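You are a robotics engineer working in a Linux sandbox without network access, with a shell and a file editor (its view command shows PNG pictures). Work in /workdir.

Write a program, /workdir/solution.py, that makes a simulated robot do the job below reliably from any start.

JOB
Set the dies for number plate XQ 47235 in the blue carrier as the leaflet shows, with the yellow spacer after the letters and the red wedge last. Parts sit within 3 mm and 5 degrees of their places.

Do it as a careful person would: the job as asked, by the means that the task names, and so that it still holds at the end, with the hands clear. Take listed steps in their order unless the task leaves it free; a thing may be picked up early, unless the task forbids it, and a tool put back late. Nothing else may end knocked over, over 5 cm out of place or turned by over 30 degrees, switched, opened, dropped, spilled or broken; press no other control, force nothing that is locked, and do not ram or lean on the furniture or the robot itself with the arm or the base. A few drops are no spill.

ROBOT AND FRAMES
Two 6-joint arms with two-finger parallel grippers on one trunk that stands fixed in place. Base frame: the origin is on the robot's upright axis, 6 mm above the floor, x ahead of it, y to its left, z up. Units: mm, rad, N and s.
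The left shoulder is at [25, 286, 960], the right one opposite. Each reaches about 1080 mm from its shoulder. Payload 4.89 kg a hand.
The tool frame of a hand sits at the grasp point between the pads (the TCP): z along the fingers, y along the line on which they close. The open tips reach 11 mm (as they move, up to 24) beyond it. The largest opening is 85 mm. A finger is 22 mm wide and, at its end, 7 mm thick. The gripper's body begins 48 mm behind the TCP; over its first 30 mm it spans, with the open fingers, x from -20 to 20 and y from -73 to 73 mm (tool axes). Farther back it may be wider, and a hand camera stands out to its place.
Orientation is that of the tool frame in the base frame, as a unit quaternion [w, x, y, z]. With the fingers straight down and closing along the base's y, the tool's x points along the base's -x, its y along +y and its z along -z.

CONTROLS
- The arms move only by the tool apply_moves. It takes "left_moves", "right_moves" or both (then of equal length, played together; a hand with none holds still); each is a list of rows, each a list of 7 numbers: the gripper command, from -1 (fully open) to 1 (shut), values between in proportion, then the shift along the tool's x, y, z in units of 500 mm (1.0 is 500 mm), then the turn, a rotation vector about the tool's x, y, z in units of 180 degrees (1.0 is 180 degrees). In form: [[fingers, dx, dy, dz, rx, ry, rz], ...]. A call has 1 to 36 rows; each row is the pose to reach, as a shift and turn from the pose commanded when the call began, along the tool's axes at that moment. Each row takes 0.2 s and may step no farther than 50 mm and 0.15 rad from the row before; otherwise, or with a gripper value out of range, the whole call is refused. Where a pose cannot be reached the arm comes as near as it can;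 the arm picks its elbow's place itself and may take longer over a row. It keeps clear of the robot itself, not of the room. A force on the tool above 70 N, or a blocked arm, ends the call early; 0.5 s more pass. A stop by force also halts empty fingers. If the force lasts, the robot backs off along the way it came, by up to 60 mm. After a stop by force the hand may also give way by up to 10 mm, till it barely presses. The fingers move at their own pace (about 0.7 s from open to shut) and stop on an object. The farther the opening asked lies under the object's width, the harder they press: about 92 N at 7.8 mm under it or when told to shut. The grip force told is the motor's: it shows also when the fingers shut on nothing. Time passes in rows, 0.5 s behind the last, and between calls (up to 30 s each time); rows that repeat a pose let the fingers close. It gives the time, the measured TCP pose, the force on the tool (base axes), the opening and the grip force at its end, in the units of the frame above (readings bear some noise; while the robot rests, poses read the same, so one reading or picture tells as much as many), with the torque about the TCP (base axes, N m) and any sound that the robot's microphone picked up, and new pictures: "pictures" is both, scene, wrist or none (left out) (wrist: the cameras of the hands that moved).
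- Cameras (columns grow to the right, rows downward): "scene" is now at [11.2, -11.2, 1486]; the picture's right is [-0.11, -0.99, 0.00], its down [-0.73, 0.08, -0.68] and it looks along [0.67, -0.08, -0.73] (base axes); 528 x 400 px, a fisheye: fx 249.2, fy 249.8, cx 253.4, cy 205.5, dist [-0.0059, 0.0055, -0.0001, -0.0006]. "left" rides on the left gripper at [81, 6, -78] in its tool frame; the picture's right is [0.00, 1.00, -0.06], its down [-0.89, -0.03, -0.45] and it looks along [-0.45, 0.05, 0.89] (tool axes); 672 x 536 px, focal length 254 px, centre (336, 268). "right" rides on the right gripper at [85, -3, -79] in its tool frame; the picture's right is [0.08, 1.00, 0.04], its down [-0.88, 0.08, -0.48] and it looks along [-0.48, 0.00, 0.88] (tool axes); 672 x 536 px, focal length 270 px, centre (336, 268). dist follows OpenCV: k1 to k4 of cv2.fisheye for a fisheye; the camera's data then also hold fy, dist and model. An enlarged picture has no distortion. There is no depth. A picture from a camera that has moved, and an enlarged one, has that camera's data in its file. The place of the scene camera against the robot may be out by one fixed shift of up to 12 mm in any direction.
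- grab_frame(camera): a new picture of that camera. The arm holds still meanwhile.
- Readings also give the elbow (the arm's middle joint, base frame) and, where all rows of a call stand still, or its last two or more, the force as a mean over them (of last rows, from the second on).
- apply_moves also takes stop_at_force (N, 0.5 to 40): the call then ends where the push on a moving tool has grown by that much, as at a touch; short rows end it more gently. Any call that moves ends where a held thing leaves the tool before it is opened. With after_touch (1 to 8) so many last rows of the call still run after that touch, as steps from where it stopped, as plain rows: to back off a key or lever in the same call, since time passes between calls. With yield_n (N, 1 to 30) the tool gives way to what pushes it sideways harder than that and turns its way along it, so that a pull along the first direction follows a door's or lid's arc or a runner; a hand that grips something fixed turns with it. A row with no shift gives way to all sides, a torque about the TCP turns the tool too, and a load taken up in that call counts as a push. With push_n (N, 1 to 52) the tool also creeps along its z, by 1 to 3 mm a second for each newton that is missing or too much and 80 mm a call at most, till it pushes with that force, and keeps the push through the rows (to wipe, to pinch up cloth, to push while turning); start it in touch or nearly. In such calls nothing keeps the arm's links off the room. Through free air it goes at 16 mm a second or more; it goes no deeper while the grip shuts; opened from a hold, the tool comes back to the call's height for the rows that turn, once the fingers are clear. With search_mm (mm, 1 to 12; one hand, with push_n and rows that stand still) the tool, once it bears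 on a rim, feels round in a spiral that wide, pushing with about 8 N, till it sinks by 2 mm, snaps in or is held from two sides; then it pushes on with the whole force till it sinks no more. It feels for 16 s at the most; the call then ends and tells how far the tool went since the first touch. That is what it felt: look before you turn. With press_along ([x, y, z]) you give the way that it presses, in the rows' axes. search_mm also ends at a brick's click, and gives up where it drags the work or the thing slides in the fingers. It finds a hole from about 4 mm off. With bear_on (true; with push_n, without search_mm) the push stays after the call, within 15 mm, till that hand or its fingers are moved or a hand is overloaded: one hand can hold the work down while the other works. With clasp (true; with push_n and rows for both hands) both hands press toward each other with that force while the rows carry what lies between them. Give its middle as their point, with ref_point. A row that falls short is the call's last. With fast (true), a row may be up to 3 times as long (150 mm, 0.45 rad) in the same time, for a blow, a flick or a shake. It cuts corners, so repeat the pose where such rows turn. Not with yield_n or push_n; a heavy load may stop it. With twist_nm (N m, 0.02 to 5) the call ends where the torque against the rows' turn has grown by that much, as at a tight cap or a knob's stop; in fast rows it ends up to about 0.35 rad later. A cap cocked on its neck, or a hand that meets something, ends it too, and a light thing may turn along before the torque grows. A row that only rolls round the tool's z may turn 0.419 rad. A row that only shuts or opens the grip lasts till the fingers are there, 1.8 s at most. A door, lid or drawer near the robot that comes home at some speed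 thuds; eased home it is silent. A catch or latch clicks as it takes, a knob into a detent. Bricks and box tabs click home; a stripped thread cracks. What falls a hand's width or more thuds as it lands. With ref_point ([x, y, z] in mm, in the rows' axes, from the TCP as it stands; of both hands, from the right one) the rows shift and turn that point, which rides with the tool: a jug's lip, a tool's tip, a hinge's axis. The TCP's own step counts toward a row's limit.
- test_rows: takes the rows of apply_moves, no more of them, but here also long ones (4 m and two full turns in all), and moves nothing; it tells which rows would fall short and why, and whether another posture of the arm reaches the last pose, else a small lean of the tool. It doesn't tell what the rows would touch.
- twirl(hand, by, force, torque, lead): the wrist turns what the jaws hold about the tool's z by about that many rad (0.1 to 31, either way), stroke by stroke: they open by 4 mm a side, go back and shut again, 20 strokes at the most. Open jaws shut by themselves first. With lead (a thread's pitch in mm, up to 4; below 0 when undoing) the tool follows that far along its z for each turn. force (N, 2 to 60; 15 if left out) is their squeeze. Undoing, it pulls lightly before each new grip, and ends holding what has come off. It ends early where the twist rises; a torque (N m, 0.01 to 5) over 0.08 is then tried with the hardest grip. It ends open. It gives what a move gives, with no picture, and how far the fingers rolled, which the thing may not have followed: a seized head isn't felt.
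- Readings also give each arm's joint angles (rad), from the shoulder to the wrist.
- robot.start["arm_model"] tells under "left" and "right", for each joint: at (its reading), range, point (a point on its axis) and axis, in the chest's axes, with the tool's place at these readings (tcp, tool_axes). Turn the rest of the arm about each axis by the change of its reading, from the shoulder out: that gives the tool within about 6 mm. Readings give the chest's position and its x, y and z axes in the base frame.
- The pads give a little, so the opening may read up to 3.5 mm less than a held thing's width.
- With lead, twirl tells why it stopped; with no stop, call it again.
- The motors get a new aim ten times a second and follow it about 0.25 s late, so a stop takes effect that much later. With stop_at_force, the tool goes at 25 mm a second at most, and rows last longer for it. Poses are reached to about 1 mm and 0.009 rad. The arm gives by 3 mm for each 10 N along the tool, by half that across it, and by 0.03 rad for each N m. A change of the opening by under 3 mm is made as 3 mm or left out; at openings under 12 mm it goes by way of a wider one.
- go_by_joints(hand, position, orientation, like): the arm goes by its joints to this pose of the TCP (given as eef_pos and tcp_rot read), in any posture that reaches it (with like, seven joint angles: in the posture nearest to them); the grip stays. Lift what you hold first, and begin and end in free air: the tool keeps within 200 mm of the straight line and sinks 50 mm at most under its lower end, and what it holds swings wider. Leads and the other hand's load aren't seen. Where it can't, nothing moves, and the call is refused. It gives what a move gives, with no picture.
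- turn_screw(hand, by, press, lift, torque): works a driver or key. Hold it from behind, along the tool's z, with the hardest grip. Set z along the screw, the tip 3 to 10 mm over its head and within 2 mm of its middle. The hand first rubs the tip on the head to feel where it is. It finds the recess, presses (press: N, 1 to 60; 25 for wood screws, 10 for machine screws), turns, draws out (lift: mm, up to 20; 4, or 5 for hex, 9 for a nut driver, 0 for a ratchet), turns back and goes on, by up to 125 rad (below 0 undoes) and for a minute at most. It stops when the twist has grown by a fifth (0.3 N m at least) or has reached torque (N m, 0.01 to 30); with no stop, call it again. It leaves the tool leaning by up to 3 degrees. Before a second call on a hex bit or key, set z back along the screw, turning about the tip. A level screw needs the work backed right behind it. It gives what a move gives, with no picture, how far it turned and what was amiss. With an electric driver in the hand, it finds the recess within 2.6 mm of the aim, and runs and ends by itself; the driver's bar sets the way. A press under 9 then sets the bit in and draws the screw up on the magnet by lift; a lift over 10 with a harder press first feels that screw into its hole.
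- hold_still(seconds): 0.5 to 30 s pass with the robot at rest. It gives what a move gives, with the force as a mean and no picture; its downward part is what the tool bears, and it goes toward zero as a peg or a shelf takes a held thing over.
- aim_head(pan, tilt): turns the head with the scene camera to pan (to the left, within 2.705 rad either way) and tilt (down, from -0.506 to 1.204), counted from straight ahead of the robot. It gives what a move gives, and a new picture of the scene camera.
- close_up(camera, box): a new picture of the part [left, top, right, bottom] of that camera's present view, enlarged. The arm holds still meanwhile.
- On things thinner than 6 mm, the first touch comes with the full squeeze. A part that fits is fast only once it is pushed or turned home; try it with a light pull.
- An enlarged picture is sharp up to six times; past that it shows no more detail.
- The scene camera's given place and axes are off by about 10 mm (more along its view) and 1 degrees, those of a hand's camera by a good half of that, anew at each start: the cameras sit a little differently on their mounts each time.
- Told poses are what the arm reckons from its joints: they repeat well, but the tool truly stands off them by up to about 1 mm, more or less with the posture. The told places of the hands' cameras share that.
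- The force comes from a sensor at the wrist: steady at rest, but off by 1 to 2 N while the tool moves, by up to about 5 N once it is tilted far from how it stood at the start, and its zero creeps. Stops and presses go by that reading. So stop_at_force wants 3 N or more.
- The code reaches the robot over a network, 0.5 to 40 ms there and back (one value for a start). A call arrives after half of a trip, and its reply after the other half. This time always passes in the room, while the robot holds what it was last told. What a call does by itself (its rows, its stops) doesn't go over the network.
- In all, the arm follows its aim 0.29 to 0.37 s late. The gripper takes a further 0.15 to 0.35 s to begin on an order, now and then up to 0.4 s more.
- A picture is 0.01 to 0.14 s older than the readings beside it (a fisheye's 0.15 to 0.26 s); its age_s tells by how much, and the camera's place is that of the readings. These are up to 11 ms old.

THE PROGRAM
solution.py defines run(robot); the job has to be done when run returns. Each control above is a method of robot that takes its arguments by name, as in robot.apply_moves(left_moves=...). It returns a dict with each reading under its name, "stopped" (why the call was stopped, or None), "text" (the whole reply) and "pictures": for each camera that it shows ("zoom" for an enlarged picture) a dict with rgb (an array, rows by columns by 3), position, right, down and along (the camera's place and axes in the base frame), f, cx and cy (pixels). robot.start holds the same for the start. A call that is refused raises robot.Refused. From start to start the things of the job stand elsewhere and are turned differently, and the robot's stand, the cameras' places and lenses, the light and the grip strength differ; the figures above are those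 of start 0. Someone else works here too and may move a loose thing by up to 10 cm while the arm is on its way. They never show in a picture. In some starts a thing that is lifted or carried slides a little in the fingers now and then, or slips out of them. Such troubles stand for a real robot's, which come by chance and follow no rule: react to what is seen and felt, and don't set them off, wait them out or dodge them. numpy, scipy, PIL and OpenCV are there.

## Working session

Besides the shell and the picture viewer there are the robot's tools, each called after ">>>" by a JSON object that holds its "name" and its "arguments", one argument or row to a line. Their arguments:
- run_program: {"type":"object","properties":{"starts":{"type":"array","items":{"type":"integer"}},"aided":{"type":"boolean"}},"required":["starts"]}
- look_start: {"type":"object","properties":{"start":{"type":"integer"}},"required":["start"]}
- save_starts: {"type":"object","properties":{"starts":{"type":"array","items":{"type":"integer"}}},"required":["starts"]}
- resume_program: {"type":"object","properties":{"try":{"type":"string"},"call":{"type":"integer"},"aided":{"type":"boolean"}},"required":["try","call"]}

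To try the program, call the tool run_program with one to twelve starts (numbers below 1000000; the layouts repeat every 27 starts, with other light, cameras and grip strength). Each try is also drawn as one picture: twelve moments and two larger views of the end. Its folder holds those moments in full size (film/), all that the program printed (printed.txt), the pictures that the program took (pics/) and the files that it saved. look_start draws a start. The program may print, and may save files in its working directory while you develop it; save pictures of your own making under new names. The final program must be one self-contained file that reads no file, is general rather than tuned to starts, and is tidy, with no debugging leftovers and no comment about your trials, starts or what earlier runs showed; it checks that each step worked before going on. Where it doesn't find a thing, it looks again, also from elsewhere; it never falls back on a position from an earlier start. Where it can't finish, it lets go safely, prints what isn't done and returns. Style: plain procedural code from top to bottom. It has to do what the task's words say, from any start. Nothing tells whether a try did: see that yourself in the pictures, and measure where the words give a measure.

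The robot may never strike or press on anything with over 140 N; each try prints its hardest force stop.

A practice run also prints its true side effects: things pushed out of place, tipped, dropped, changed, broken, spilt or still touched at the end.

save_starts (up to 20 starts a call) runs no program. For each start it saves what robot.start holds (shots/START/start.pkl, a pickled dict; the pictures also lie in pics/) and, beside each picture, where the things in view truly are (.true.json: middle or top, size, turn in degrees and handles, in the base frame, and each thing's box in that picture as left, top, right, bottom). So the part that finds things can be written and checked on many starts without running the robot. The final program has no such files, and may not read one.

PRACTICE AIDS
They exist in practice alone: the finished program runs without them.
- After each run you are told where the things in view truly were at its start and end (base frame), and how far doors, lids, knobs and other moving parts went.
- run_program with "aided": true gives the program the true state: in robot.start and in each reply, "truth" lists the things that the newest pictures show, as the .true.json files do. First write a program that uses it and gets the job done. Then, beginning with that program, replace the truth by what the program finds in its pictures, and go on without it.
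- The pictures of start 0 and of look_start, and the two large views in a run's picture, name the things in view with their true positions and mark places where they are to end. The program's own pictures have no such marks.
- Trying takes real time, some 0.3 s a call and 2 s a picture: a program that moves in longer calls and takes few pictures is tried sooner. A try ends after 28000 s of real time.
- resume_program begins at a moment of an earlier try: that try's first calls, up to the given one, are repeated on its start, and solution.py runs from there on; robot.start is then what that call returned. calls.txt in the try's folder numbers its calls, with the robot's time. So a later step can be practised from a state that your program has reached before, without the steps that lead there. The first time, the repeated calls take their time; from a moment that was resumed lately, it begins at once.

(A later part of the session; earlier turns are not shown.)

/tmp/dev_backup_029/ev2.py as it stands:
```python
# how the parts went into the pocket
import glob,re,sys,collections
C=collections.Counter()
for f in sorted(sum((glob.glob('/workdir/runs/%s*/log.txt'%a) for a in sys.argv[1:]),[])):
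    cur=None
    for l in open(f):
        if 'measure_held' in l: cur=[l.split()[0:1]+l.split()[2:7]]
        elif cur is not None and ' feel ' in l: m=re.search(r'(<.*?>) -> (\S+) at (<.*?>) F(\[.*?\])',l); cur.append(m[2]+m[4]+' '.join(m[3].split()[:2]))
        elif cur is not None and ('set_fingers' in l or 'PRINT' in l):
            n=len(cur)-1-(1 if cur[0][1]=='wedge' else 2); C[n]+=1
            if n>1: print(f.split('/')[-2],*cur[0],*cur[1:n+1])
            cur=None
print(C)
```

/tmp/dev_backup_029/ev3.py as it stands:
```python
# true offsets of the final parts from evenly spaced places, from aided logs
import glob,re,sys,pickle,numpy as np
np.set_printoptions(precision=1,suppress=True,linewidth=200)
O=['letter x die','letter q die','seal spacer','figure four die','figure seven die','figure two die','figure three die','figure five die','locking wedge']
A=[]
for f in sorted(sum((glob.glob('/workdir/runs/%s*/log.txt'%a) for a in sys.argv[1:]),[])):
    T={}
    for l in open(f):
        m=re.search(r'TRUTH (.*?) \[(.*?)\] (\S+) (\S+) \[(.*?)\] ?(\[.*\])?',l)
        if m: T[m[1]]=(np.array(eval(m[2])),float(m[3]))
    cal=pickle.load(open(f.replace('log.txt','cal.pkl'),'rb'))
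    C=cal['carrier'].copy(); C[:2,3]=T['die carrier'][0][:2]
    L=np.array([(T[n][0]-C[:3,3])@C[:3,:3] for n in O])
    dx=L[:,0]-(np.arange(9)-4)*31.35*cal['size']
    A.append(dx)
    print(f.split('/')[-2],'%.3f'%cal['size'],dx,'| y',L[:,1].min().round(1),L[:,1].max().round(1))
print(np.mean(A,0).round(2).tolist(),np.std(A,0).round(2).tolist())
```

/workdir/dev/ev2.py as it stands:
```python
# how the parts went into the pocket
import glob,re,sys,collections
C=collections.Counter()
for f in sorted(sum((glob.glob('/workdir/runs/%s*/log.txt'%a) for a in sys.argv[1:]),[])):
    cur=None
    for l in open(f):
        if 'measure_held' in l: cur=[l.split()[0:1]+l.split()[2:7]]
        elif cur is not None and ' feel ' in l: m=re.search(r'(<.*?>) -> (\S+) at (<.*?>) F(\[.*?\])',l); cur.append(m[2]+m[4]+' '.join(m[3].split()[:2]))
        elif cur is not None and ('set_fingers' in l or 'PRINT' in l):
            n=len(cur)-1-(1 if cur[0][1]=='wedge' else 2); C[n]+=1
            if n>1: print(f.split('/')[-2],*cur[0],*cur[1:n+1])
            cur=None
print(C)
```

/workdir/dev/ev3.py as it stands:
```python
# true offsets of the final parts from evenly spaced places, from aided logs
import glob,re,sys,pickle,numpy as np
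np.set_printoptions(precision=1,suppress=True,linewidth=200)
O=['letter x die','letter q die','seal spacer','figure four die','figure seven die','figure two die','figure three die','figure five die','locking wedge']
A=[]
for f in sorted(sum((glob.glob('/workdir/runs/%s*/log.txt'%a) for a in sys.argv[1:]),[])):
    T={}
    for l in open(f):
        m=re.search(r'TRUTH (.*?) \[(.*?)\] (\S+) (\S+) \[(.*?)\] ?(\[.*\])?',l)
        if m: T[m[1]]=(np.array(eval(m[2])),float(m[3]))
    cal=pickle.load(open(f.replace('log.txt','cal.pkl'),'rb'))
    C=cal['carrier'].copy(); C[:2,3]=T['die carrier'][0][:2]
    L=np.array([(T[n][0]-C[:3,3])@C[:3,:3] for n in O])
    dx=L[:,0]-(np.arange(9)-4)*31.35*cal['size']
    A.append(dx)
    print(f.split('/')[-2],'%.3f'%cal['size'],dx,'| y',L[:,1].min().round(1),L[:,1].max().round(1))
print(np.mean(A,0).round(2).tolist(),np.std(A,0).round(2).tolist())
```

>>> {"name": "run_program", "arguments": {
  "starts": [98,100,108,109,110,111,112,113,114,115,116,117],
  "aided": true
}}

```text
start 98: the program ran to its end; ended at 393 s after 210 calls; force stops 0; side effects: none; picture: runs/031_start98/film.png
truly, at the start (base frame, mm): letter x die middle [725.0, -45.0, 752.0], turned 178.0 degrees; letter q die middle [903.0, -103.0, 752.0], turned 132.0 degrees; seal spacer middle [933.0, 328.0, 750.0], turned -82.0 degrees; figure four die middle [954.0, 233.0, 752.0], turned 84.0 degrees; figure seven die middle [726.0, 87.0, 752.0], turned 9.0 degrees; figure two die middle [849.0, -374.0, 752.0], turned 15.0 degrees; figure three die middle [787.0, -289.0, 752.0], turned -127.0 degrees; figure five die middle [698.0, -232.0, 752.0], turned -116.0 degrees; locking wedge middle [916.0, 57.0, 759.0], turned -60.0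 degrees; letter k die middle [781.0, 196.0, 752.0], turned -94.0 degrees; figure one die middle [861.0, 190.0, 752.0], turned -94.0 degrees; figure eight die middle [829.0, -239.0, 752.0], turned -94.0 degrees; die carrier middle [808.0, -22.0, 751.0], turned -94.0 degrees; die pan middle [836.0, -24.0, 742.0], turned -94.0 degrees
truly, at the end (base frame, mm): letter x die middle [817.0, 110.0, 765.0], turned -94.0 degrees; letter q die middle [815.0, 77.0, 765.0], turned -94.0 degrees; seal spacer middle [813.0, 44.0, 764.0], turned 86.0 degrees; figure four die middle [810.0, 12.0, 765.0], turned -94.0 degrees; figure seven die middle [808.0, -21.0, 765.0], turned -94.0 degrees; figure two die middle [806.0, -53.0, 765.0], turned -94.0 degrees; figure three die middle [803.0, -86.0, 765.0], turned -94.0 degrees; figure five die middle [801.0, -118.0, 765.0], turned -94.0 degrees; locking wedge middle [798.0, -152.0, 772.0], turned -94.0 degrees
210 All nine parts sit in their slots.
210 real 385 s

start 100: the program ran to its end; ended at 402 s after 213 calls; force stops 0; side effects: none; picture: runs/031_start100/film.png
truly, at the start (base frame, mm): letter x die middle [825.0, 329.0, 764.0], turned 96.0 degrees; letter q die middle [889.0, 15.0, 764.0], turned 110.0 degrees; seal spacer middle [847.0, -248.0, 763.0], turned 64.0 degrees; figure four die middle [655.0, 297.0, 764.0], turned -157.0 degrees; figure seven die middle [889.0, 222.0, 764.0], turned 159.0 degrees; figure two die middle [906.0, -305.0, 764.0], turned 50.0 degrees; figure three die middle [812.0, 476.0, 759.0], turned 63.0 degrees; figure five die middle [745.0, -225.0, 764.0], turned -164.0 degrees; locking wedge middle [913.0, -218.0, 771.0], turned -121.0 degrees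; letter k die middle [706.0, 240.0, 764.0], turned -84.0 degrees; figure one die middle [788.0, 248.0, 764.0], turned -84.0 degrees; die carrier middle [771.0, 23.0, 764.0], turned -84.0 degrees; figure eight die middle [831.0, -194.0, 764.0], turned -84.0 degrees
truly, at the end (base frame, mm): letter x die middle [759.0, 148.0, 777.0], turned -84.0 degrees; letter q die middle [762.0, 117.0, 777.0], turned -84.0 degrees; seal spacer middle [765.0, 86.0, 776.0], turned -84.0 degrees; figure four die middle [768.0, 55.0, 777.0], turned -84.0 degrees; figure seven die middle [771.0, 25.0, 777.0], turned -84.0 degrees; figure two die middle [774.0, -6.0, 777.0], turned -84.0 degrees; figure three die middle [777.0, -37.0, 777.0], turned -84.0 degrees; figure five die middle [780.0, -67.0, 777.0], turned -84.0 degrees; locking wedge middle [783.0, -100.0, 784.0], turned -85.0 degrees; letter k die middle [706.0, 240.0, 764.0], turned -84.0 degrees; figure one die middle [788.0, 248.0, 764.0], turned -84.0 degrees
213 All nine parts sit in their slots.
213 real 398 s

start 108: the program ran to its end; ended at 393 s after 210 calls; force stops 0; side effects: none; picture: runs/031_start108/film.png
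truly, at the start (base frame, mm): letter x die middle [713.0, -174.0, 750.0], turned -95.0 degrees; letter q die middle [864.0, 136.0, 750.0], turned 142.0 degrees; seal spacer middle [916.0, -150.0, 748.0], turned 158.0 degrees; figure four die middle [846.0, 378.0, 750.0], turned -141.0 degrees; figure seven die middle [743.0, 382.0, 750.0], turned 44.0 degrees; figure two die middle [722.0, -382.0, 745.0], turned -68.0 degrees; figure three die middle [900.0, -250.0, 750.0], turned 111.0 degrees; figure five die middle [881.0, 33.0, 750.0], turned -114.0 degrees; locking wedge middle [871.0, -371.0, 751.0], turned -131.0 degrees; letter k die middle [695.0, 283.0, 750.0], turned -83.0 degrees; figure one die middle [777.0, 293.0, 750.0], turned -83.0 degrees; die carrier middle [764.0, 70.0, 749.0], turned -83.0 degrees; die pan middle [793.0, 73.0, 741.0], turned -83.0 degrees; figure eight die middle [827.0, -144.0, 750.0], turned -83.0 degrees
truly, at the end (base frame, mm): letter x die middle [750.0, 195.0, 763.0], turned -83.0 degrees; letter q die middle [753.0, 164.0, 763.0], turned -83.0 degrees; seal spacer middle [757.0, 133.0, 761.0], turned -83.0 degrees; figure four die middle [760.0, 102.0, 763.0], turned -83.0 degrees; figure seven die middle [764.0, 71.0, 763.0], turned -83.0 degrees; figure two die middle [767.0, 40.0, 763.0], turned -83.0 degrees; figure three die middle [771.0, 9.0, 763.0], turned -83.0 degrees; figure five die middle [774.0, -22.0, 763.0], turned -83.0 degrees; locking wedge middle [778.0, -54.0, 770.0], turned -83.0 degrees; letter k die middle [695.0, 283.0, 750.0], turned -83.0 degrees; figure one die middle [777.0, 293.0, 750.0], turned -83.0 degrees
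210 All nine parts sit in their slots.
210 real 394 s

start 109: the program ran to its end; ended at 543 s after 274 calls; force stops 1, the hardest at 77 N; side effects: none; picture: runs/031_start109/film.png
truly, at the start (base frame, mm): letter x die middle [794.0, -22.0, 747.0], turned -2.0 degrees; letter q die middle [901.0, 136.0, 747.0], turned -56.0 degrees; seal spacer middle [1005.0, 30.0, 745.0], turned 163.0 degrees; figure four die middle [755.0, -475.0, 747.0], turned 30.0 degrees; figure seven die middle [972.0, -414.0, 747.0], turned -112.0 degrees; figure two die middle [876.0, -504.0, 747.0], turned 75.0 degrees; figure three die middle [948.0, -272.0, 747.0], turned 11.0 degrees; figure five die middle [1029.0, 120.0, 747.0], turned 10.0 degrees; locking wedge middle [914.0, -607.0, 749.0], turned -91.0 degrees
truly, at the end (base frame, mm): letter x die middle [889.0, -28.0, 760.0], turned -96.0 degrees; letter q die middle [886.0, -59.0, 760.0], turned -96.0 degrees; seal spacer middle [882.0, -90.0, 759.0], turned -96.0 degrees; figure four die middle [879.0, -121.0, 760.0], turned -96.0 degrees; figure seven die middle [876.0, -152.0, 760.0], turned -96.0 degrees; figure two die middle [872.0, -183.0, 760.0], turned -96.0 degrees; figure three die middle [870.0, -213.0, 760.0], turned -96.0 degrees; figure five die middle [866.0, -244.0, 760.0], turned -96.0 degrees; locking wedge middle [863.0, -277.0, 767.0], turned 84.0 degrees
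64 Trying again: the left hand did not get through: stopped in row 3 (left hand): the force on the tool passed its limit at 77 N (the readings are from after the stop); the commanded pose is now the measured one.
218 Trying again: the left hand did not get through: stopped in row 4 (left hand): the held thing left the tool; the commanded pose is now the measured one.
274 All nine parts sit in their slots.
274 real 533 s

start 110: the program ran to its end; ended at 401 s after 211 calls; force stops 0; side effects: none; picture: runs/031_start110/film.png
truly, at the start (base frame, mm): letter x die middle [781.0, -335.0, 750.0], turned -47.0 degrees; letter q die middle [909.0, -2.0, 750.0], turned -43.0 degrees; seal spacer middle [851.0, -346.0, 748.0], turned 94.0 degrees; figure four die middle [811.0, 282.0, 750.0], turned 109.0 degrees; figure seven die middle [881.0, 350.0, 745.0], turned 179.0 degrees; figure two die middle [814.0, -511.0, 745.0], turned -98.0 degrees; figure three die middle [896.0, -129.0, 750.0], turned -11.0 degrees; figure five die middle [948.0, 161.0, 750.0], turned -53.0 degrees; locking wedge middle [908.0, -191.0, 756.0], turned -78.0 degrees; letter k die middle [776.0, 130.0, 750.0], turned -91.0 degrees; figure eight die middle [844.0, -294.0, 750.0], turned -91.0 degrees
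truly, at the end (base frame, mm): letter x die middle [816.0, 44.0, 763.0], turned -91.0 degrees; letter q die middle [815.0, 13.0, 763.0], turned -91.0 degrees; seal spacer middle [815.0, -18.0, 762.0], turned 88.0 degrees; figure four die middle [814.0, -49.0, 763.0], turned -92.0 degrees; figure seven die middle [813.0, -80.0, 763.0], turned -92.0 degrees; figure two die middle [812.0, -112.0, 763.0], turned -92.0 degrees; figure three die middle [811.0, -143.0, 763.0], turned -91.0 degrees; figure five die middle [810.0, -174.0, 763.0], turned -92.0 degrees; locking wedge middle [810.0, -206.0, 770.0], turned 88.0 degrees
211 All nine parts sit in their slots.
211 real 404 s

start 111: the program ran to its end; ended at 550 s after 273 calls; force stops 0; side effects: none; picture: runs/031_start111/film.png
truly, at the start (base frame, mm): letter x die middle [948.0, 297.0, 748.0], turned 24.0 degrees; letter q die middle [1031.0, -46.0, 748.0], turned 175.0 degrees; seal spacer middle [903.0, -132.0, 746.0], turned -57.0 degrees; figure four die middle [800.0, -67.0, 748.0], turned 152.0 degrees; figure seven die middle [832.0, -169.0, 748.0], turned 173.0 degrees; figure two die middle [941.0, 509.0, 748.0], turned -84.0 degrees; figure three die middle [827.0, 498.0, 748.0], turned -9.0 degrees; figure five die middle [746.0, 590.0, 743.0], turned 106.0 degrees; locking wedge middle [994.0, 41.0, 754.0], turned -58.0 degrees; letter k die middle [795.0, 374.0, 748.0], turned -83.0 degrees; figure one die middle [873.0, 384.0, 748.0], turned -83.0 degrees; die carrier middle [864.0, 158.0, 747.0], turned -83.0 degrees; die pan middle [891.0, 161.0, 738.0], turned -83.0 degrees
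truly, at the end (base frame, mm): letter x die middle [848.0, 288.0, 761.0], turned -83.0 degrees; letter q die middle [852.0, 256.0, 761.0], turned -83.0 degrees; seal spacer middle [856.0, 224.0, 760.0], turned -83.0 degrees; figure four die middle [859.0, 192.0, 761.0], turned -83.0 degrees; figure seven die middle [864.0, 160.0, 761.0], turned -83.0 degrees; figure two die middle [868.0, 127.0, 761.0], turned -83.0 degrees; figure three die middle [872.0, 95.0, 761.0], turned -83.0 degrees; figure five die middle [875.0, 63.0, 761.0], turned -83.0 degrees; locking wedge middle [880.0, 29.0, 769.0], turned -83.0 degrees; letter k die middle [795.0, 374.0, 748.0], turned -83.0 degrees
98 Trying again: spacer is not where it was.
273 All nine parts sit in their slots.
273 real 538 s

start 112: the program ran to its end; ended at 396 s after 208 calls; force stops 0; side effects: none; picture: runs/031_start112/film.png
truly, at the start (base frame, mm): letter x die middle [686.0, -84.0, 750.0], turned -76.0 degrees; letter q die middle [919.0, 356.0, 750.0], turned -71.0 degrees; seal spacer middle [718.0, 406.0, 748.0], turned 12.0 degrees; figure four die middle [805.0, -277.0, 750.0], turned 105.0 degrees; figure seven die middle [885.0, -49.0, 750.0], turned -53.0 degrees; figure two die middle [910.0, -140.0, 750.0], turned -120.0 degrees; figure three die middle [886.0, 407.0, 750.0], turned 99.0 degrees; figure five die middle [890.0, -297.0, 750.0], turned 28.0 degrees; locking wedge middle [795.0, 399.0, 757.0], turned -4.0 degrees; letter k die middle [765.0, 286.0, 750.0], turned -93.0 degrees; figure one die middle [845.0, 281.0, 750.0], turned -93.0 degrees; die carrier middle [794.0, 64.0, 749.0], turned -93.0 degrees; figure eight die middle [819.0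, -158.0, 750.0], turned -93.0 degrees
truly, at the end (base frame, mm): letter x die middle [802.0, 190.0, 763.0], turned -93.0 degrees; letter q die middle [800.0, 159.0, 763.0], turned -93.0 degrees; seal spacer middle [798.0, 128.0, 762.0], turned -93.0 degrees; figure four die middle [796.0, 97.0, 763.0], turned -93.0 degrees; figure seven die middle [794.0, 65.0, 763.0], turned -93.0 degrees; figure two die middle [793.0, 34.0, 763.0], turned -93.0 degrees; figure three die middle [790.0, 3.0, 763.0], turned -93.0 degrees; figure five die middle [789.0, -28.0, 763.0], turned -94.0 degrees; locking wedge middle [787.0, -61.0, 770.0], turned -94.0 degrees; letter k die middle [765.0, 286.0, 750.0], turned -93.0 degrees
208 All nine parts sit in their slots.
208 real 403 s

start 113: the program ran to its end; ended at 481 s after 244 calls; force stops 0; side effects: none; picture: runs/031_start113/film.png
truly, at the start (base frame, mm): letter x die middle [918.0, -429.0, 746.0], turned 57.0 degrees; letter q die middle [741.0, 353.0, 750.0], turned 55.0 degrees; seal spacer middle [919.0, -169.0, 749.0], turned 127.0 degrees; figure four die middle [917.0, 137.0, 750.0], turned -108.0 degrees; figure seven die middle [727.0, -233.0, 750.0], turned 145.0 degrees; figure two die middle [819.0, 314.0, 750.0], turned 94.0 degrees; figure three die middle [927.0, 348.0, 750.0], turned -113.0 degrees; figure five die middle [923.0, -3.0, 750.0], turned -66.0 degrees; locking wedge middle [914.0, -339.0, 757.0], turned -79.0 degrees; letter k die middle [747.0, 218.0, 750.0], turned -86.0 degrees; figure one die middle [831.0, 224.0, 750.0], turned -86.0 degrees; die carrier middle [806.0, 5.0, 750.0], turned -86.0 degrees; figure eight die middle [860.0, -208.0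, 750.0], turned -86.0 degrees; die pan middle [836.0, 7.0, 742.0], turned -86.0 degrees
truly, at the end (base frame, mm): letter x die middle [798.0, 129.0, 763.0], turned -86.0 degrees; letter q die middle [800.0, 98.0, 763.0], turned -86.0 degrees; seal spacer middle [802.0, 68.0, 762.0], turned 94.0 degrees; figure four die middle [804.0, 37.0, 763.0], turned -86.0 degrees; figure seven die middle [806.0, 7.0, 763.0], turned -86.0 degrees; figure two die middle [808.0, -24.0, 763.0], turned -86.0 degrees; figure three die middle [810.0, -54.0, 763.0], turned -86.0 degrees; figure five die middle [813.0, -85.0, 763.0], turned -86.0 degrees; locking wedge middle [815.0, -117.0, 770.0], turned 94.0 degrees; letter k die middle [747.0, 219.0, 750.0], turned -86.0 degrees
86 Trying again: the right hand did not get through: stopped in row 6 (right hand): the held thing left the tool; the commanded pose is now the measured one.
244 All nine parts sit in their slots.
244 real 493 s

start 114: the program ran to its end; ended at 478 s after 239 calls; force stops 0; side effects: none; picture: runs/031_start114/film.png
truly, at the start (base frame, mm): letter x die middle [836.0, -335.0, 748.0], turned 46.0 degrees; letter q die middle [967.0, -323.0, 748.0], turned -82.0 degrees; seal spacer middle [852.0, 293.0, 746.0], turned -139.0 degrees; figure four die middle [786.0, -432.0, 743.0], turned -71.0 degrees; figure seven die middle [1002.0, -238.0, 748.0], turned 45.0 degrees; figure two die middle [941.0, 314.0, 748.0], turned 80.0 degrees; figure three die middle [760.0, -46.0, 748.0], turned 101.0 degrees; figure five die middle [958.0, 183.0, 748.0], turned -24.0 degrees; locking wedge middle [772.0, 255.0, 754.0], turned -95.0 degrees; letter k die middle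 [812.0, 201.0, 748.0], turned -89.0 degrees; figure eight die middle [896.0, -217.0, 748.0], turned -89.0 degrees
truly, at the end (base frame, mm): letter x die middle [855.0, 122.0, 761.0], turned -89.0 degrees; letter q die middle [855.0, 90.0, 761.0], turned -89.0 degrees; seal spacer middle [856.0, 58.0, 760.0], turned 91.0 degrees; figure four die middle [856.0, 26.0, 761.0], turned -89.0 degrees; figure seven die middle [856.0, -6.0, 761.0], turned -89.0 degrees; figure two die middle [857.0, -38.0, 761.0], turned -89.0 degrees; figure three die middle [857.0, -71.0, 761.0], turned -89.0 degrees; figure five die middle [857.0, -103.0, 761.0], turned -89.0 degrees; locking wedge middle [857.0, -136.0, 768.0], turned 91.0 degrees
239 All nine parts sit in their slots.
239 real 477 s

start 115: the program ran to its end; ended at 509 s after 270 calls; force stops 0; side effects: none; picture: runs/031_start115/film.png
truly, at the start (base frame, mm): letter x die middle [664.0, 373.0, 758.0], turned -80.0 degrees; letter q die middle [755.0, 438.0, 758.0], turned 125.0 degrees; seal spacer middle [713.0, -220.0, 757.0], turned -46.0 degrees; figure four die middle [892.0, 274.0, 758.0], turned 4.0 degrees; figure seven die middle [897.0, 67.0, 758.0], turned 69.0 degrees; figure two die middle [712.0, -375.0, 753.0], turned 91.0 degrees; figure three die middle [812.0, 398.0, 758.0], turned 4.0 degrees; figure five die middle [871.0, -52.0, 758.0], turned -163.0 degrees; locking wedge middle [967.0, -381.0, 760.0], turned -32.0 degrees; letter k die middle [702.0, 315.0, 758.0], turned -85.0 degrees; figure one die middle [786.0, 322.0, 758.0], turned -85.0 degrees; die carrier middle [765.0, 100.0, 758.0], turned -85.0 degrees; figure eight die middle [824.0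, -115.0, 758.0], turned -85.0 degrees; die pan middle [795.0, 102.0, 749.0], turned -85.0 degrees
truly, at the end (base frame, mm): letter x die middle [754.0, 231.0, 772.0], turned -85.0 degrees; letter q die middle [757.0, 199.0, 772.0], turned -85.0 degrees; seal spacer middle [760.0, 166.0, 770.0], turned 95.0 degrees; figure four die middle [763.0, 134.0, 772.0], turned -85.0 degrees; figure seven die middle [766.0, 101.0, 772.0], turned -85.0 degrees; figure two die middle [769.0, 69.0, 772.0], turned -85.0 degrees; figure three die middle [771.0, 36.0, 772.0], turned -85.0 degrees; figure five die middle [774.0, 4.0, 772.0], turned -85.0 degrees; locking wedge middle [777.0, -31.0, 779.0], turned 95.0 degrees; letter k die middle [702.0, 315.0, 758.0], turned -85.0 degrees; figure one die middle [786.0, 322.0, 758.0], turned -85.0 degrees
85 Trying again: the right hand did not get through: stopped in row 4 (right hand): the held thing left the tool; the commanded pose is now the measured one.
97 Trying again: the right hand did not get through: stopped in row 5 (right hand): the held thing left the tool; the commanded pose is now the measured one.
110 Trying again: the left hand did not get through: stopped in row 19 (left hand): the held thing left the tool; the commanded pose is now the measured one.
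211 Trying again: the left hand did not get through: stopped in row 15 (left hand): the held thing left the tool; the commanded pose is now the measured one.
270 All nine parts sit in their slots.
270 real 501 s

start 116: the program ran to its end; ended at 516 s after 281 calls; force stops 0; side effects: none; picture: runs/031_start116/film.png
truly, at the start (base frame, mm): letter x die middle [920.0, -349.0, 764.0], turned 156.0 degrees; letter q die middle [910.0, 317.0, 764.0], turned -170.0 degrees; seal spacer middle [695.0, 286.0, 762.0], turned -155.0 degrees; figure four die middle [788.0, 280.0, 764.0], turned 63.0 degrees; figure seven die middle [868.0, -317.0, 764.0], turned -115.0 degrees; figure two die middle [812.0, -366.0, 764.0], turned -160.0 degrees; figure three die middle [959.0, 426.0, 759.0], turned 156.0 degrees; figure five die middle [733.0, -300.0, 764.0], turned -92.0 degrees; locking wedge middle [908.0, -54.0, 770.0], turned -4.0 degrees; figure eight die middle [840.0, -253.0, 764.0], turned -87.0 degrees; letter k die middle [739.0, 180.0, 764.0], turned -87.0 degrees; figure one die middle [817.0, 184.0, 764.0], turned -87.0 degrees; die carrier middle [791.0, -36.0, 763.0], turned -87.0 degrees
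truly, at the end (base frame, mm): letter x die middle [785.0, 88.0, 777.0], turned -87.0 degrees; letter q die middle [787.0, 58.0, 777.0], turned -87.0 degrees; seal spacer middle [788.0, 27.0, 775.0], turned 93.0 degrees; figure four die middle [790.0, -4.0, 777.0], turned -87.0 degrees; figure seven die middle [792.0, -35.0, 777.0], turned -87.0 degrees; figure two die middle [793.0, -66.0, 777.0], turned -87.0 degrees; figure three die middle [795.0, -97.0, 777.0], turned -87.0 degrees; figure five die middle [797.0, -128.0, 777.0], turned -87.0 degrees; locking wedge middle [798.0, -160.0, 783.0], turned 93.0 degrees; letter k die middle [739.0, 180.0, 764.0], turned -87.0 degrees
48 Trying again: the right hand did not get through: stopped in row 15 (right hand): the held thing left the tool; the commanded pose is now the measured one.
138 Trying again: 7 is not where it was.
185 Trying again: the left hand did not get through: stopped in row 4 (left hand): the held thing left the tool; the commanded pose is now the measured one.
197 Trying again: the left hand did not get through: stopped in row 10 (left hand): the held thing left the tool; the commanded pose is now the measured one.
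227 Trying again: the right hand did not get through: stopped in row 3 (right hand): the held thing left the tool; the commanded pose is now the measured one.
239 Trying again: the right hand did not get through: stopped in row 9 (right hand): the held thing left the tool; the commanded pose is now the measured one.
281 All nine parts sit in their slots.
281 real 500 s

start 117: the program ran to its end; ended at 536 s after 273 calls; force stops 0; side effects: none; picture: runs/031_start117/film.png
truly, at the start (base frame, mm): letter x die middle [1012.0, -5.0, 747.0], turned -171.0 degrees; letter q die middle [976.0, 321.0, 747.0], turned -73.0 degrees; seal spacer middle [740.0, 444.0, 746.0], turned 103.0 degrees; figure four die middle [1000.0, -109.0, 747.0], turned -85.0 degrees; figure seven die middle [933.0, 452.0, 747.0], turned 62.0 degrees; figure two die middle [840.0, -223.0, 747.0], turned 103.0 degrees; figure three die middle [792.0, 39.0, 747.0], turned -167.0 degrees; figure five die middle [778.0, 144.0, 747.0], turned -148.0 degrees; locking wedge middle [803.0, -176.0, 754.0], turned 131.0 degrees; letter k die middle [808.0, 325.0, 747.0], turned -84.0 degrees; figure one die middle [889.0, 333.0, 747.0], turned -84.0 degrees
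truly, at the end (base frame, mm): letter x die middle [859.0, 242.0, 761.0], turned -84.0 degrees; letter q die middle [863.0, 211.0, 761.0], turned -84.0 degrees; seal spacer middle [866.0, 179.0, 759.0], turned 96.0 degrees; figure four die middle [869.0, 148.0, 761.0], turned -84.0 degrees; figure seven die middle [872.0, 116.0, 761.0], turned -84.0 degrees; figure two die middle [875.0, 85.0, 761.0], turned -84.0 degrees; figure three die middle [878.0, 53.0, 761.0], turned -84.0 degrees; figure five die middle [881.0, 21.0, 761.0], turned -84.0 degrees; locking wedge middle [884.0, -11.0, 767.0], turned 96.0 degrees; letter k die middle [808.0, 325.0, 747.0], turned -84.0 degrees
45 Trying again: the left hand did not get through: stopped in row 4 (left hand): the held thing left the tool; the commanded pose is now the measured one.
273 All nine parts sit in their slots.
273 real 522 s
```

```bash
cd /workdir && python3 dev/ev.py 031; awk '$1>=38 && $1<=110' runs/031_start109/log.txt | cut -c1-260
```

```text
031_start100 flat: slope<0.7 merit>0.92 dz -2.2..-0.2 | seat x -1.7..1.1 y -0.1..0.9 | carrier>1.00 F20 | moved: 
031_start108 flat: slope<0.5 merit>0.94 dz -1.4..-0.3 | seat x -1.8..0.2 y -0.2..0.9 | carrier>1.00 F18 | moved: 
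031_start109 flat: slope<0.9 merit>0.93 dz -2.0..-1.3 | seat x -2.0..0.8 y -0.1..1.0 | carrier>0.98 F19 | moved: 
031_start110 flat: slope<0.7 merit>0.90 dz -1.6..0.2 | seat x -1.6..0.5 y -0.2..1.0 | carrier>1.00 F19 | moved: 
031_start111 flat: slope<1.8 merit>0.95 dz -1.1..-0.2 | seat x -1.5..0.4 y 0.1..0.9 | carrier>1.00 F5 | moved: figure eight die 2
031_start112 flat: slope<0.5 merit>0.93 dz -2.5..0.0 | seat x -1.7..1.6 y -0.2..1.0 | carrier>0.97 F21 | moved: 
031_start113 flat: slope<1.8 merit>0.96 dz -2.4..-0.3 | seat x -1.8..1.3 y 0.1..1.0 | carrier>0.98 F17 | moved: 
031_start114 flat: slope<1.2 merit>0.89 dz -1.7..7.9 | seat x -1.9..0.9 y -0.6..1.1 | carrier>0.99 F18 | moved: 
031_start115 flat: slope<1.0 merit>0.93 dz -1.5..-0.1 | seat x -1.8..0.2 y -0.2..0.9 | carrier>1.00 F18 | moved: 
031_start116 flat: slope<0.9 merit>0.94 dz -2.2..-0.4 | seat x -1.9..0.8 y -0.1..0.9 | carrier>0.99 F6 | moved: 
031_start117 flat: slope<1.0 merit>0.94 dz -1.9..-0.8 | seat x -1.4..1.2 y -0.1..0.9 | carrier>0.99 F17 | moved: 
031_start98 flat: slope<0.7 merit>0.92 dz -1.6..-0.6 | seat x -2.1..0.5 y -0.3..1.1 | carrier>1.00 F20 | moved: 
 38 find_parts view#38 <952.1 246.6 754.7 y-95.9 s0.0> (150 185) -> Q<900.3 137.1 754.7 y-56.0 s0.0> 5<1030.0 120.3 753.1 y10.4 s0.0> 
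 38 measure_pan -> None <906.3 -156.8 736.6 y-95.9 s0.0> [816. 336.]
 38 plan  X -> ({right w53 m6.5 tilt-8.0 tcp[ 3.1  0.  12.8]} None) 
 38 examine  X {right w53 m6.5 tilt-8.0 tcp[ 3.1  0.  12.8]}
 41  best_fit -> (<794.9 -22.0 754.0 y-1.6 s0.3> 0.96) X view#41 moved [ 0.1  0.1 -0.4]
 41  best_fit -> (<794.9 -22.0 754.0 y-1.7 s0.0> 0.96) X view#41 moved [-0.  0.  0.]
 41  best_fit -> (<794.8 -21.8 753.9 y178.1 s1.3> 0.91) X view#41 moved [ 0.1 -0.1 -0.1]
 41  best_fit -> (<794.8 -21.9 754.2 y178.4 s0.0> 0.90) X view#41 moved [0.1 0.  0.3]
 41  fit -> (<794.9 -22.0 754.0 y-1.7 s0.0> 0.97) X view#41 moved [ 0. -0.  0.]
 41  fit -> (<794.8 -21.9 754.2 y178.4 s0.0> 0.78) X view#41 moved [0. 0. 0.]
 41 = -> True 
 41 pick  X {right w53 m6.5 tilt-8.0 tcp[ 3.1  0.  12.8]}
 43  feel  right <798.0 -22.1 766.8 y178.3 s172.0> -> 0.78 at <798.4 -22.7 766.9 y178.3 s172.0> F[0.3, 0.4, 0.2] w66.4/0 
 44  set_fingers  right 42.68 -> None at <798.4 -22.7 767.1 y178.3 s172.0> F[0.5, 0.3, 0.9] w52.4/44 
 45     TRUTH letter x die [794.0, -22.0, 759.0] -2.0 0 [748.0, 769.0] 
 46     TRUTH letter x die [794.0, -22.0, 792.0] -2.0 0 [782.0, 803.0] 
 46 insert  X {right w53 m6.5 tilt-8.0 tcp[ 3.1  0.  12.8]}
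 47     TRUTH letter x die [886.0, -58.0, 792.0] -96.0 0 [782.0, 802.0] 
 48   best_fit -> (<886.5 -59.4 799.2 y-95.9 s0.5> 0.95) X view#48 moved [-0.6  0.9 -0.2]
 48  measure_held  X {right w53 m6.5 tilt-7.4 tcp[ 3.6 -1.  13.1]} -> (view#48 <886.5 -59.4 799.2 y-95.9 s0.5>) {right w53 m6.5 tilt-7.4 tcp[ 3.6 -1.  13.1]}
 48  fit -> (<876.2 -152.7 755.9 y-96.0 s0.0> 0.98) carrier view#48 moved [ 0.   0.6 -0.6]
 49     TRUTH letter x die [888.0, -29.0, 793.0] -96.0 1 [782.0, 803.0] 
 50      TRUTH letter x die [888.0, -29.0, 762.0] -96.0 1 [751.0, 773.0] 
 50  feel  right <887.6 -33.7 782.3 y83.9 s172.6> -> 0.51 at <887.8 -33.3 782.6 y84.0 s172.6> F[-0.7, 0.6, -0.2] w52.4/43 
 51  feel  right <888.0 -30.2 782.3 y83.9 s172.6> -> 2.49 at <888.2 -32.7 782.4 y84.2 s172.9> F[-0.9, -4.4, 0.9] w52.4/43 
 52      TRUTH letter x die [889.0, -29.0, 760.0] -96.0 1 [750.0, 771.0] 
 52  feel  right <888.0 -30.2 770.3 y83.9 s172.6> -> 10.48 at <888.4 -32.7 780.5 y84.1 s172.8> F[-2.1, -3.4, 0.6] w52.4/43 stopped in row 12 (right hand): the force on the tool changed by as much as was asked; the
 53     play short <888.4 -32.7 780.5 y84.1 s172.8> at <888.0 -30.7 779.6 y84.1 s172.8> F[-0.1, -0.6, 0.3] w61.6/0  None
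 53  set_fingers  right 60.68 -> None at <888.0 -30.7 779.6 y84.1 s172.8> F[-0.1, -0.6, 0.3] w61.6/0 
 54    play short <888.4 -32.7 825.5 y84.1 s172.8> at <887.9 -30.7 825.1 y84.1 s172.8> F[-0.1, 0.8, -0.7] w61.6/0  None
 54  check_flat  right X
 55   best_fit -> (<889.0 -29.7 766.3 y-96.0 s0.5> 0.98) X view#55 moved [ 1.4  0.  -1.5]
 55 = -> True 
 55 inspect  right (X)
 57  fit -> (<876.3 -152.7 756.5 y-96.1 s0.0> 1.00) carrier view#57 moved [-0.   0.7  0. ]
 57  seated  view#57 X -> True [0.5 0.8 0. ]
 57 plan  Q -> ({left w53 m6.5 tilt-0.0 tcp[0.  0.  6.5]} <804.4 -53.8 754.7 y-5.9 s0.0>) 
 57 examine  Q {left w53 m6.5 tilt-0.0 tcp[0.  0.  6.5]}
 58    play short <510.0 -420.3 1050.0 y180.0 s180.0> at <509.6 -418.5 1049.0 y180.0 s179.7> F[0.3, 0.6, 0.2] w61.6/0  None
 60  best_fit -> (<901.4 136.7 754.2 y-55.8 s0.4> 0.96) Q view#60 moved [ 1.   0.6 -0.5]
 60  best_fit -> (<901.4 136.7 754.1 y-56.1 s0.0> 0.96) Q view#60 moved [ 0.   0.  -0.1]
 60 = -> True 
 60 pick  Q {left w53 m6.5 tilt-0.0 tcp[0.  0.  6.5]}
 62  feel  left <901.4 136.7 760.7 y123.9 s180.0> -> 0.56 at <901.9 136.4 760.8 y124.1 s179.9> F[0.0, 0.2, 0.1] w66.4/0 
 63  set_fingers  left 42.68 -> None at <901.8 136.3 761.2 y124.1 s179.9> F[0.2, -0.2, 0.8] w52.4/48 
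 64     TRUTH letter q die [912.0, 147.0, 747.0] -57.0 0 [736.0, 757.0] 
 64    play short <901.4 136.7 772.7 y123.9 s180.0> at <901.9 136.2 775.7 y124.1 s179.4> F[-1.4, -0.1, 5.9] w54.0/1 stopped in row 3 (left hand): the force on the tool passed its limit at 77 N (the readings stopped in row 3 (left hand): the force on the tool p
 64 PRINT Trying again: the left hand did not get through: stopped in row 3 (left hand): the force on the tool passed its limit at 77 N (the readings are from after the stop); the commanded pose is now the measured one.
 64 recover  Q
 65  set_down  Q {left w53 m6.5 tilt-0.0 tcp[0.  0.  6.5]} <904.6 136.9 754.7 y-95.9 s0.0>
 66     play short <904.6 136.9 806.1 y84.1 s180.0> at <904.6 137.2 804.1 y84.1 s179.8> F[-0.4, -0.5, 0.4] w42.5/0  None
 67   feel  left <904.6 136.9 756.3 y84.1 s180.0> -> 22.25 at <904.6 137.0 778.5 y84.2 s179.9> F[-1.2, -0.4, 2.4] w42.5/0 stopped in row 14 (left hand): the force on the tool changed by as much as was asked; the 
 68  set_fingers  left 60.68 -> None at <904.6 137.1 778.6 y84.2 s179.9> F[0.1, 0.0, 0.4] w61.2/0 
 69 search_part  Q 300
 71  find_parts view#71 <901.4 136.7 754.7 y-96.1 s0.0> (130 130) -> Q<912.3 147.9 753.6 y-56.5 s0.0> K<853.8 68.4 754.2 y-95.9 s0.0> 1<937.0 59.6 753.8 y-96.0 s0.0> spacer<1004.8 30.9 754.4 y-17.3 s0.0> 5<1030.8 120.7 752.5 y10.3 s0.0> 
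 71 = -> True 
 71 plan  Q -> ({left w53 m6.5 tilt-0.0 tcp[0.  0.  6.5]} <804.4 -53.8 754.7 y-5.9 s0.0>) 
 71 examine  Q {left w53 m6.5 tilt-0.0 tcp[0.  0.  6.5]}
 73  best_fit -> (<910.3 147.5 754.1 y-56.6 s0.6> 0.98) Q view#73 moved [-0.8 -1.9  0.5]
 73  best_fit -> (<910.4 147.4 754.3 y-56.4 s0.0> 0.98) Q view#73 moved [0.2 0.  0.2]
 73 = -> True 
 73 pick  Q {left w53 m6.5 tilt-0.0 tcp[0.  0.  6.5]}
 75  feel  left <910.4 147.4 760.8 y-56.4 s180.0> -> 0.50 at <910.1 147.1 760.5 y-56.6 s179.6> F[0.0, 0.1, 0.3] w66.4/0 
 76  set_fingers  left 42.68 -> None at <910.2 147.4 761.0 y-56.6 s179.7> F[0.2, -0.5, 0.3] w52.4/43 
 77     TRUTH letter q die [911.0, 147.0, 758.0] -57.0 0 [748.0, 769.0] 
 78     TRUTH letter q die [911.0, 147.0, 792.0] -56.0 1 [781.0, 803.0] 
 78 set_down  Q {left w53 m6.5 tilt-0.0 tcp[0.  0.  6.5]} <804.4 -53.8 754.7 y-5.9 s0.0>
 79     TRUTH letter q die [856.0, 45.0, 792.0] 145.0 0 [782.0, 803.0] 
 80     TRUTH letter q die [805.0, -54.0, 792.0] -6.0 0 [782.0, 803.0] 
 81      TRUTH letter q die [805.0, -54.0, 747.0] -6.0 0 [736.0, 757.0] 
 81  feel  left <804.4 -53.8 756.3 y-5.9 s180.0> -> 4.77 at <804.2 -54.2 761.0 y-5.7 s179.8> F[0.7, 0.5, 0.9] w52.4/43 stopped in row 20 (left hand): the force on the tool changed by as much as was asked; the 
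 82  set_fingers  left 60.68 -> None at <804.2 -54.2 761.0 y-5.7 s179.8> F[0.4, 0.2, 0.2] w61.6/0 
 83 plan  Q -> ({right w53 m6.5 tilt-0.0 tcp[ 0.   0.  11.5]} None) 
 83 examine  Q {right w53 m6.5 tilt-0.0 tcp[ 0.   0.  11.5]}
 85    play short <559.0 340.7 1012.7 y149.0 s180.0> at <559.5 342.5 1010.3 y149.0 s179.7> F[0.0, -0.3, 0.6] w61.6/0  None
 88  best_fit -> (<806.5 -53.9 753.6 y-5.9 s0.4> 0.97) Q view#88 moved [ 2.1  0.1 -1.1]
 88  best_fit -> (<806.4 -53.9 753.8 y-5.9 s0.0> 0.97) Q view#88 moved [-0.1 -0.   0.1]
 88 = -> True 
 88 pick  Q {right w53 m6.5 tilt-0.0 tcp[ 0.   0.  11.5]}
 90  feel  right <806.4 -53.9 765.3 y174.1 s180.0> -> 0.41 at <806.4 -53.5 765.4 y174.0 s179.9> F[-0.3, 0.3, 0.8] w65.5/0 
 91  set_fingers  right 42.68 -> None at <806.4 -53.5 765.6 y174.0 s179.9> F[-0.1, 0.8, 1.4] w52.4/47 
 92     TRUTH letter q die [805.0, -52.0, 758.0] -6.0 0 [748.0, 769.0] 
 93     TRUTH letter q die [805.0, -53.0, 792.0] -6.0 0 [782.0, 803.0] 
 93 insert  Q {right w53 m6.5 tilt-0.0 tcp[ 0.   0.  11.5]}
 94     TRUTH letter q die [883.0, -90.0, 792.0] -96.0 0 [782.0, 802.0] 
 95   best_fit -> (<883.0 -91.3 798.9 y-95.7 s0.4> 0.92) Q view#95 moved [-0.   0.7 -0.5]
 95  measure_held  Q {right w53 m6.5 tilt0.3 tcp[-0.1 -0.7 12. ]} -> (view#95 <883.0 -91.3 798.9 y-95.7 s0.4>) {right w53 m6.5 tilt0.3 tcp[-0.1 -0.7 12. ]}
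 95  fit -> (<875.7 -154.0 756.0 y-96.0 s0.0> 1.00) carrier view#95 moved [ 1.4 -0.5 -0.5]
 96     TRUTH letter q die [884.0, -61.0, 792.0] -96.0 0 [781.0, 802.0] 
 97      TRUTH letter q die [885.0, -61.0, 762.0] -96.0 0 [751.0, 772.0] 
 97  feel  right <884.5 -62.5 781.3 y84.0 s179.7> -> 0.59 at <884.6 -62.4 780.7 y83.8 s179.7> F[0.6, -0.2, 0.5] w52.4/46 
 98      TRUTH letter q die [885.0, -59.0, 762.0] -96.0 1 [752.0, 773.0] 
 98  feel  right <884.9 -59.1 781.3 y84.0 s179.7> -> 1.66 at <885.0 -60.7 781.1 y84.0 s179.3> F[-2.2, -4.1, -0.2] w52.4/47 
 99      TRUTH letter q die [886.0, -59.0, 760.0] -96.0 0 [750.0, 771.0] 
 99  feel  right <884.9 -59.1 769.3 y84.0 s179.7> -> 10.02 at <885.6 -60.8 779.1 y84.1 s179.6> F[-1.7, -2.9, 0.7] w52.4/47 stopped in row 12 (right hand): the force on the tool changed by as much as was asked; the
100     play short <885.6 -60.8 779.1 y84.1 s179.6> at <885.4 -58.7 778.0 y84.1 s179.6> F[-0.2, 0.2, 0.3] w61.6/0  None
100  set_fingers  right 60.68 -> None at <885.4 -58.7 778.0 y84.1 s179.6> F[-0.2, 0.2, 0.3] w61.6/0 
101    play short <885.6 -60.8 824.1 y84.1 s179.6> at <885.2 -58.6 823.5 y84.1 s179.6> F[0.1, 0.8, 0.2] w61.6/0  None
101  check_flat  right Q
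102   best_fit -> (<886.1 -60.9 766.5 y-96.0 s0.2> 0.95) Q view#102 moved [ 0.1  0.7 -1.3]
102 = -> True 
102 inspect  right (X Q)
104  fit -> (<876.3 -152.8 756.5 y-96.0 s0.0> 1.00) carrier view#104 moved [0.1 0.  0. ]
104  seated  view#104 X -> True [0.2 0.9 0. ]
104  seated  view#104 Q -> True [-0.1  0.8  0. ]
104 plan  spacer -> ({left w53 m6.5 tilt30.0 tcp[-12.1   0.   12. ]} <802.3 -73.7 754.7 y-5.9 s0.0>) 
104 examine  spacer {left w53 m6.5 tilt30.0 tcp[-12.1   0.   12. ]}
107  best_fit -> (<1005.6 31.2 755.1 y-17.4 s0.0> 0.99) spacer view#107 moved [0.7 0.5 0.7]
107  best_fit -> (<1005.7 31.2 755.1 y-17.4 s0.0> 0.99) spacer view#107 moved [ 0.  0. -0.]
107 = -> True 
107 pick  spacer {left w53 m6.5 tilt30.0 tcp[-12.1   0.   12. ]}
109  feel  left <994.1 34.8 767.1 y162.6 s150.0> -> 0.69 at <993.9 34.2 766.8 y162.5 s150.0> F[-2.1, 0.7, 2.3] w65.5/0 
110  set_fingers  left 42.68 -> None at <993.8 34.1 767.1 y162.5 s150.0> F[-2.0, -0.2, 3.1] w52.7/46 
```

```bash
cd /workdir && sed -n 55,75p runs/031_start109/calls.txt | cut -c1-300; ls runs/031_start109/pics | head -50
```

```text
55 107.1 s close_up
56 111.0 s apply_moves
57 111.0 s close_up
58 114.8 s apply_moves
59 118.0 s apply_moves
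60 118.0 s close_up
61 119.2 s apply_moves
62 122.2 s apply_moves
63 124.7 s apply_moves
64 126.1 s apply_moves
65 127.8 s apply_moves
66 129.9 s apply_moves
67 133.2 s apply_moves
68 135.5 s apply_moves
69 136.5 s apply_moves
70 140.0 s apply_moves
71 140.0 s close_up
72 147.9 s apply_moves
73 148.0 s close_up
74 149.1 s apply_moves
75 151.9 s apply_moves
000_left.json
000_left.png
000_right.json
000_right.png
000_scene.json
000_scene.png
004_zoom.json
004_zoom.png
006_zoom.json
006_zoom.png
009_zoom.json
009_zoom.png
011_zoom.json
011_zoom.png
014_zoom.json
014_zoom.png
016_zoom.json
016_zoom.png
020_zoom.json
020_zoom.png
024_zoom.json
024_zoom.png
027_zoom.json
027_zoom.png
029_zoom.json
029_zoom.png
032_zoom.json
032_zoom.png
034_zoom.json
034_zoom.png
037_zoom.json
037_zoom.png
039_zoom.json
039_zoom.png
042_zoom.json
042_zoom.png
045_zoom.json
045_zoom.png
049_zoom.json
049_zoom.png
053_zoom.json
053_zoom.png
062_zoom.json
062_zoom.png
071_zoom.json
071_zoom.png
073_zoom.json
073_zoom.png
077_zoom.json
077_zoom.png
```

```bash
cd /workdir && grep -n "eight" runs/031_start111/log.txt | cut -c1-200; grep -n " plan \|PRINT\|search_part" runs/031_start111/log.txt | cut -c1-220; echo; grep -n -A3 "check_flat" runs/031_start114/log.txt | grep best_fit | cut -c1-200; python3 dev/ev3.py 031; python3 dev/ev2.py 031
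```

```text
14:  2    TRUTH figure eight die [927.0, -59.0, 748.0] -83.0 0 [737.0, 758.0] [32.0, 55.0, 22.0]
395:260      TRUTH figure eight die [925.0, -58.0, 748.0] -80.0 0 [737.0, 758.0] 
35: 37 plan  X -> ({left w55 m6.5 tilt-0.0 tcp[ 0.   0.  10.6]} None) 
44: 40 plan  X -> ({left w55 m6.5 tilt-0.0 tcp[ 0.   0.  10.6]} None) 
77: 60 plan  Q -> ({right w55 m3.5 tilt-40.0 tcp[16.3  0.  10.1]} <757.1 244.2 755.3 y-173.0 s0.0>) 
92: 73 plan  Q -> ({left w55 m6.5 tilt-0.0 tcp[ 0.   0.  10.6]} None) 
122: 95 plan  spacer -> ({right w55 m6.5 tilt-0.0 tcp[0.  0.  6.1]} <769.2 144.9 755.3 y7.0 s0.0>) 
127: 98 PRINT Trying again: spacer is not where it was.
129: 98 search_part  spacer 300
132:101 plan  spacer -> ({right w32 m3.5 tilt20.0 tcp[-0.  -6.6  8.8]} <761.9 204.5 755.3 y7.0 s0.0>) 
147:112 plan  spacer -> ({left w55 m6.5 tilt-0.0 tcp[ 0.   0.  10.6]} None) 
178:132 plan  4 -> ({left w55 m6.5 tilt-0.0 tcp[ 0.   0.  10.6]} None) 
210:150 plan  7 -> ({right w55 m6.5 tilt-0.0 tcp[0.  0.  6.1]} <769.2 144.9 755.3 y7.0 s0.0>) 
226:164 plan  7 -> ({left w55 m6.5 tilt-0.0 tcp[ 0.   0.  10.6]} None) 
261:184 plan  2 -> ({left w55 m6.5 tilt-0.0 tcp[ 0.   0.  10.6]} None) 
296:202 plan  3 -> ({left w55 m6.5 tilt-0.0 tcp[ 0.   0.  10.6]} None) 
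331:220 plan  5 -> ({left w55 m6.5 tilt-0.0 tcp[ 0.   0.  10.6]} None) 
368:239 plan  wedge -> ({left w55 m6.5 tilt-30.0 tcp[-8.5  0.   5.3]} <853.1 -46.3 755.3 y-83.0 s0.0>) 
373:242 plan  wedge -> ({left w55 m6.5 tilt-30.0 tcp[-10.5   0.    8.8]} <853.1 -46.3 755.3 y-83.0 s0.0>) 
388:253 plan  wedge -> ({left w55 m6.5 tilt8.0 tcp[-3.   0.  11.9]} None) 
425:273 PRINT All nine parts sit in their slots.
426:273 PRINT real 538 s

62- 54   best_fit -> (<854.9 120.9 769.1 y-89.4 s0.4> 0.99) X view#54 moved [-0.1  0.4  0.6]
106- 85   best_fit -> (<854.8 88.4 767.4 y-89.3 s0.3> 0.93) Q view#85 moved [ 0.2  0.1 -1.1]
137-103   best_fit -> (<855.2 56.5 767.8 y-89.2 s0.3> 1.00) spacer view#103 moved [ 0.6  0.6 -0.7]
168-122   best_fit -> (<855.9 24.6 768.7 y-89.3 s0.2> 0.94) 4 view#122 moved [0.1 0.1 0.2]
215-154   best_fit -> (<856.1 -6.8 766.7 y-88.9 s0.3> 0.97) 7 view#154 moved [-1.1  0.1 -1.7]
249-173   best_fit -> (<856.3 -38.7 767.3 y-89.3 s0.6> 0.96) 2 view#173 moved [-1.4 -0.1 -1.1]
284-194   best_fit -> (<857.4 -71.6 768.9 y-89.5 s0.2> 0.93) 3 view#194 moved [-0.8  0.7  0.4]
319-214   best_fit -> (<857.3 -103.4 767.1 y-89.3 s1.2> 0.97) 5 view#214 moved [-1.5  0.5 -1.4]
354-234   best_fit -> (<854.9 -139.5 776.4 y-89.2 s0.5> 0.89) wedge view#234 moved [ 2.3 -2.4  7.9]
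355-236   best_fit -> (<857.5 -136.4 768.2 y-89.3 s0.6> 0.97) wedge view#236 moved [-0.8  0.2 -0.3]
031_start100 0.992 [-1.2 -1.1 -1.1 -2.  -1.  -1.9 -1.9 -2.9 -0.8] | y -0.0 0.2
031_start108 1.000 [-0.4 -0.6 -0.7 -0.9 -1.  -1.2 -1.3 -1.4 -1.5] | y -0.4 0.5
031_start109 0.998 [ 0.3 -0.8 -0.8 -1.  -1.1 -2.2 -2.4 -2.4 -0.5] | y 0.4 1.2
031_start110 0.999 [-0.7 -1.  -1.4 -1.7 -1.  -1.3 -1.7 -2.  -1.3] | y 0.4 1.3
031_start111 1.039 [-0.7 -1.  -1.3 -1.8 -2.  -2.3 -0.7 -2.  -0.3] | y -0.8 0.4
031_start112 1.007 [ 1.  -0.5 -1.  -0.5 -2.  -1.6 -1.  -2.5 -1. ] | y -1.0 0.9
031_start113 0.984 [-0.8 -0.6 -1.4 -1.2 -2.  -1.8 -2.6 -1.4 -1.1] | y -0.2 0.7
031_start114 1.033 [-0.5 -0.9 -1.2 -1.6  0.  -1.4 -1.8 -1.1 -1.5] | y -0.4 0.7
031_start115 1.049 [ 0.1 -0.6 -0.4 -1.2 -0.9 -0.7 -1.5 -1.3 -0. ] | y 0.4 1.2
031_start116 0.995 [ 1.6  0.5 -0.7 -0.8  0.  -1.1 -1.2 -1.4 -0.5] | y 0.1 1.4
031_start117 1.019 [ 1.1 -0.6 -0.4 -1.2 -1.  -1.8 -1.6 -1.4 -1.2] | y -0.7 0.4
031_start98 1.049 [ 1.3 -0.6 -0.4 -1.2 -2.  -1.8 -1.6 -2.4 -1.2] | y -0.5 0.3
[0.09, -0.66, -0.9, -1.25, -1.16, -1.6, -1.59, -1.84, -0.93] [0.9, 0.39, 0.37, 0.43, 0.69, 0.46, 0.51, 0.57, 0.46]
031_start100 185 5 {right w52 m6.5 tilt0.1 2.85[-2.7, -0.2, 4.2]<781.0 -69.7 0.82[0.2, 0.7, -0.1]<781.0 -69.6
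031_start112 65 Q {left w53 m6.5 tilt-0.4 2.70[-2.6, 1.6, 6.4]<799.1 154.1 0.55[0.6, 0.8, -0.3]<799.1 153.9
Counter({1: 106, 2: 2})
```

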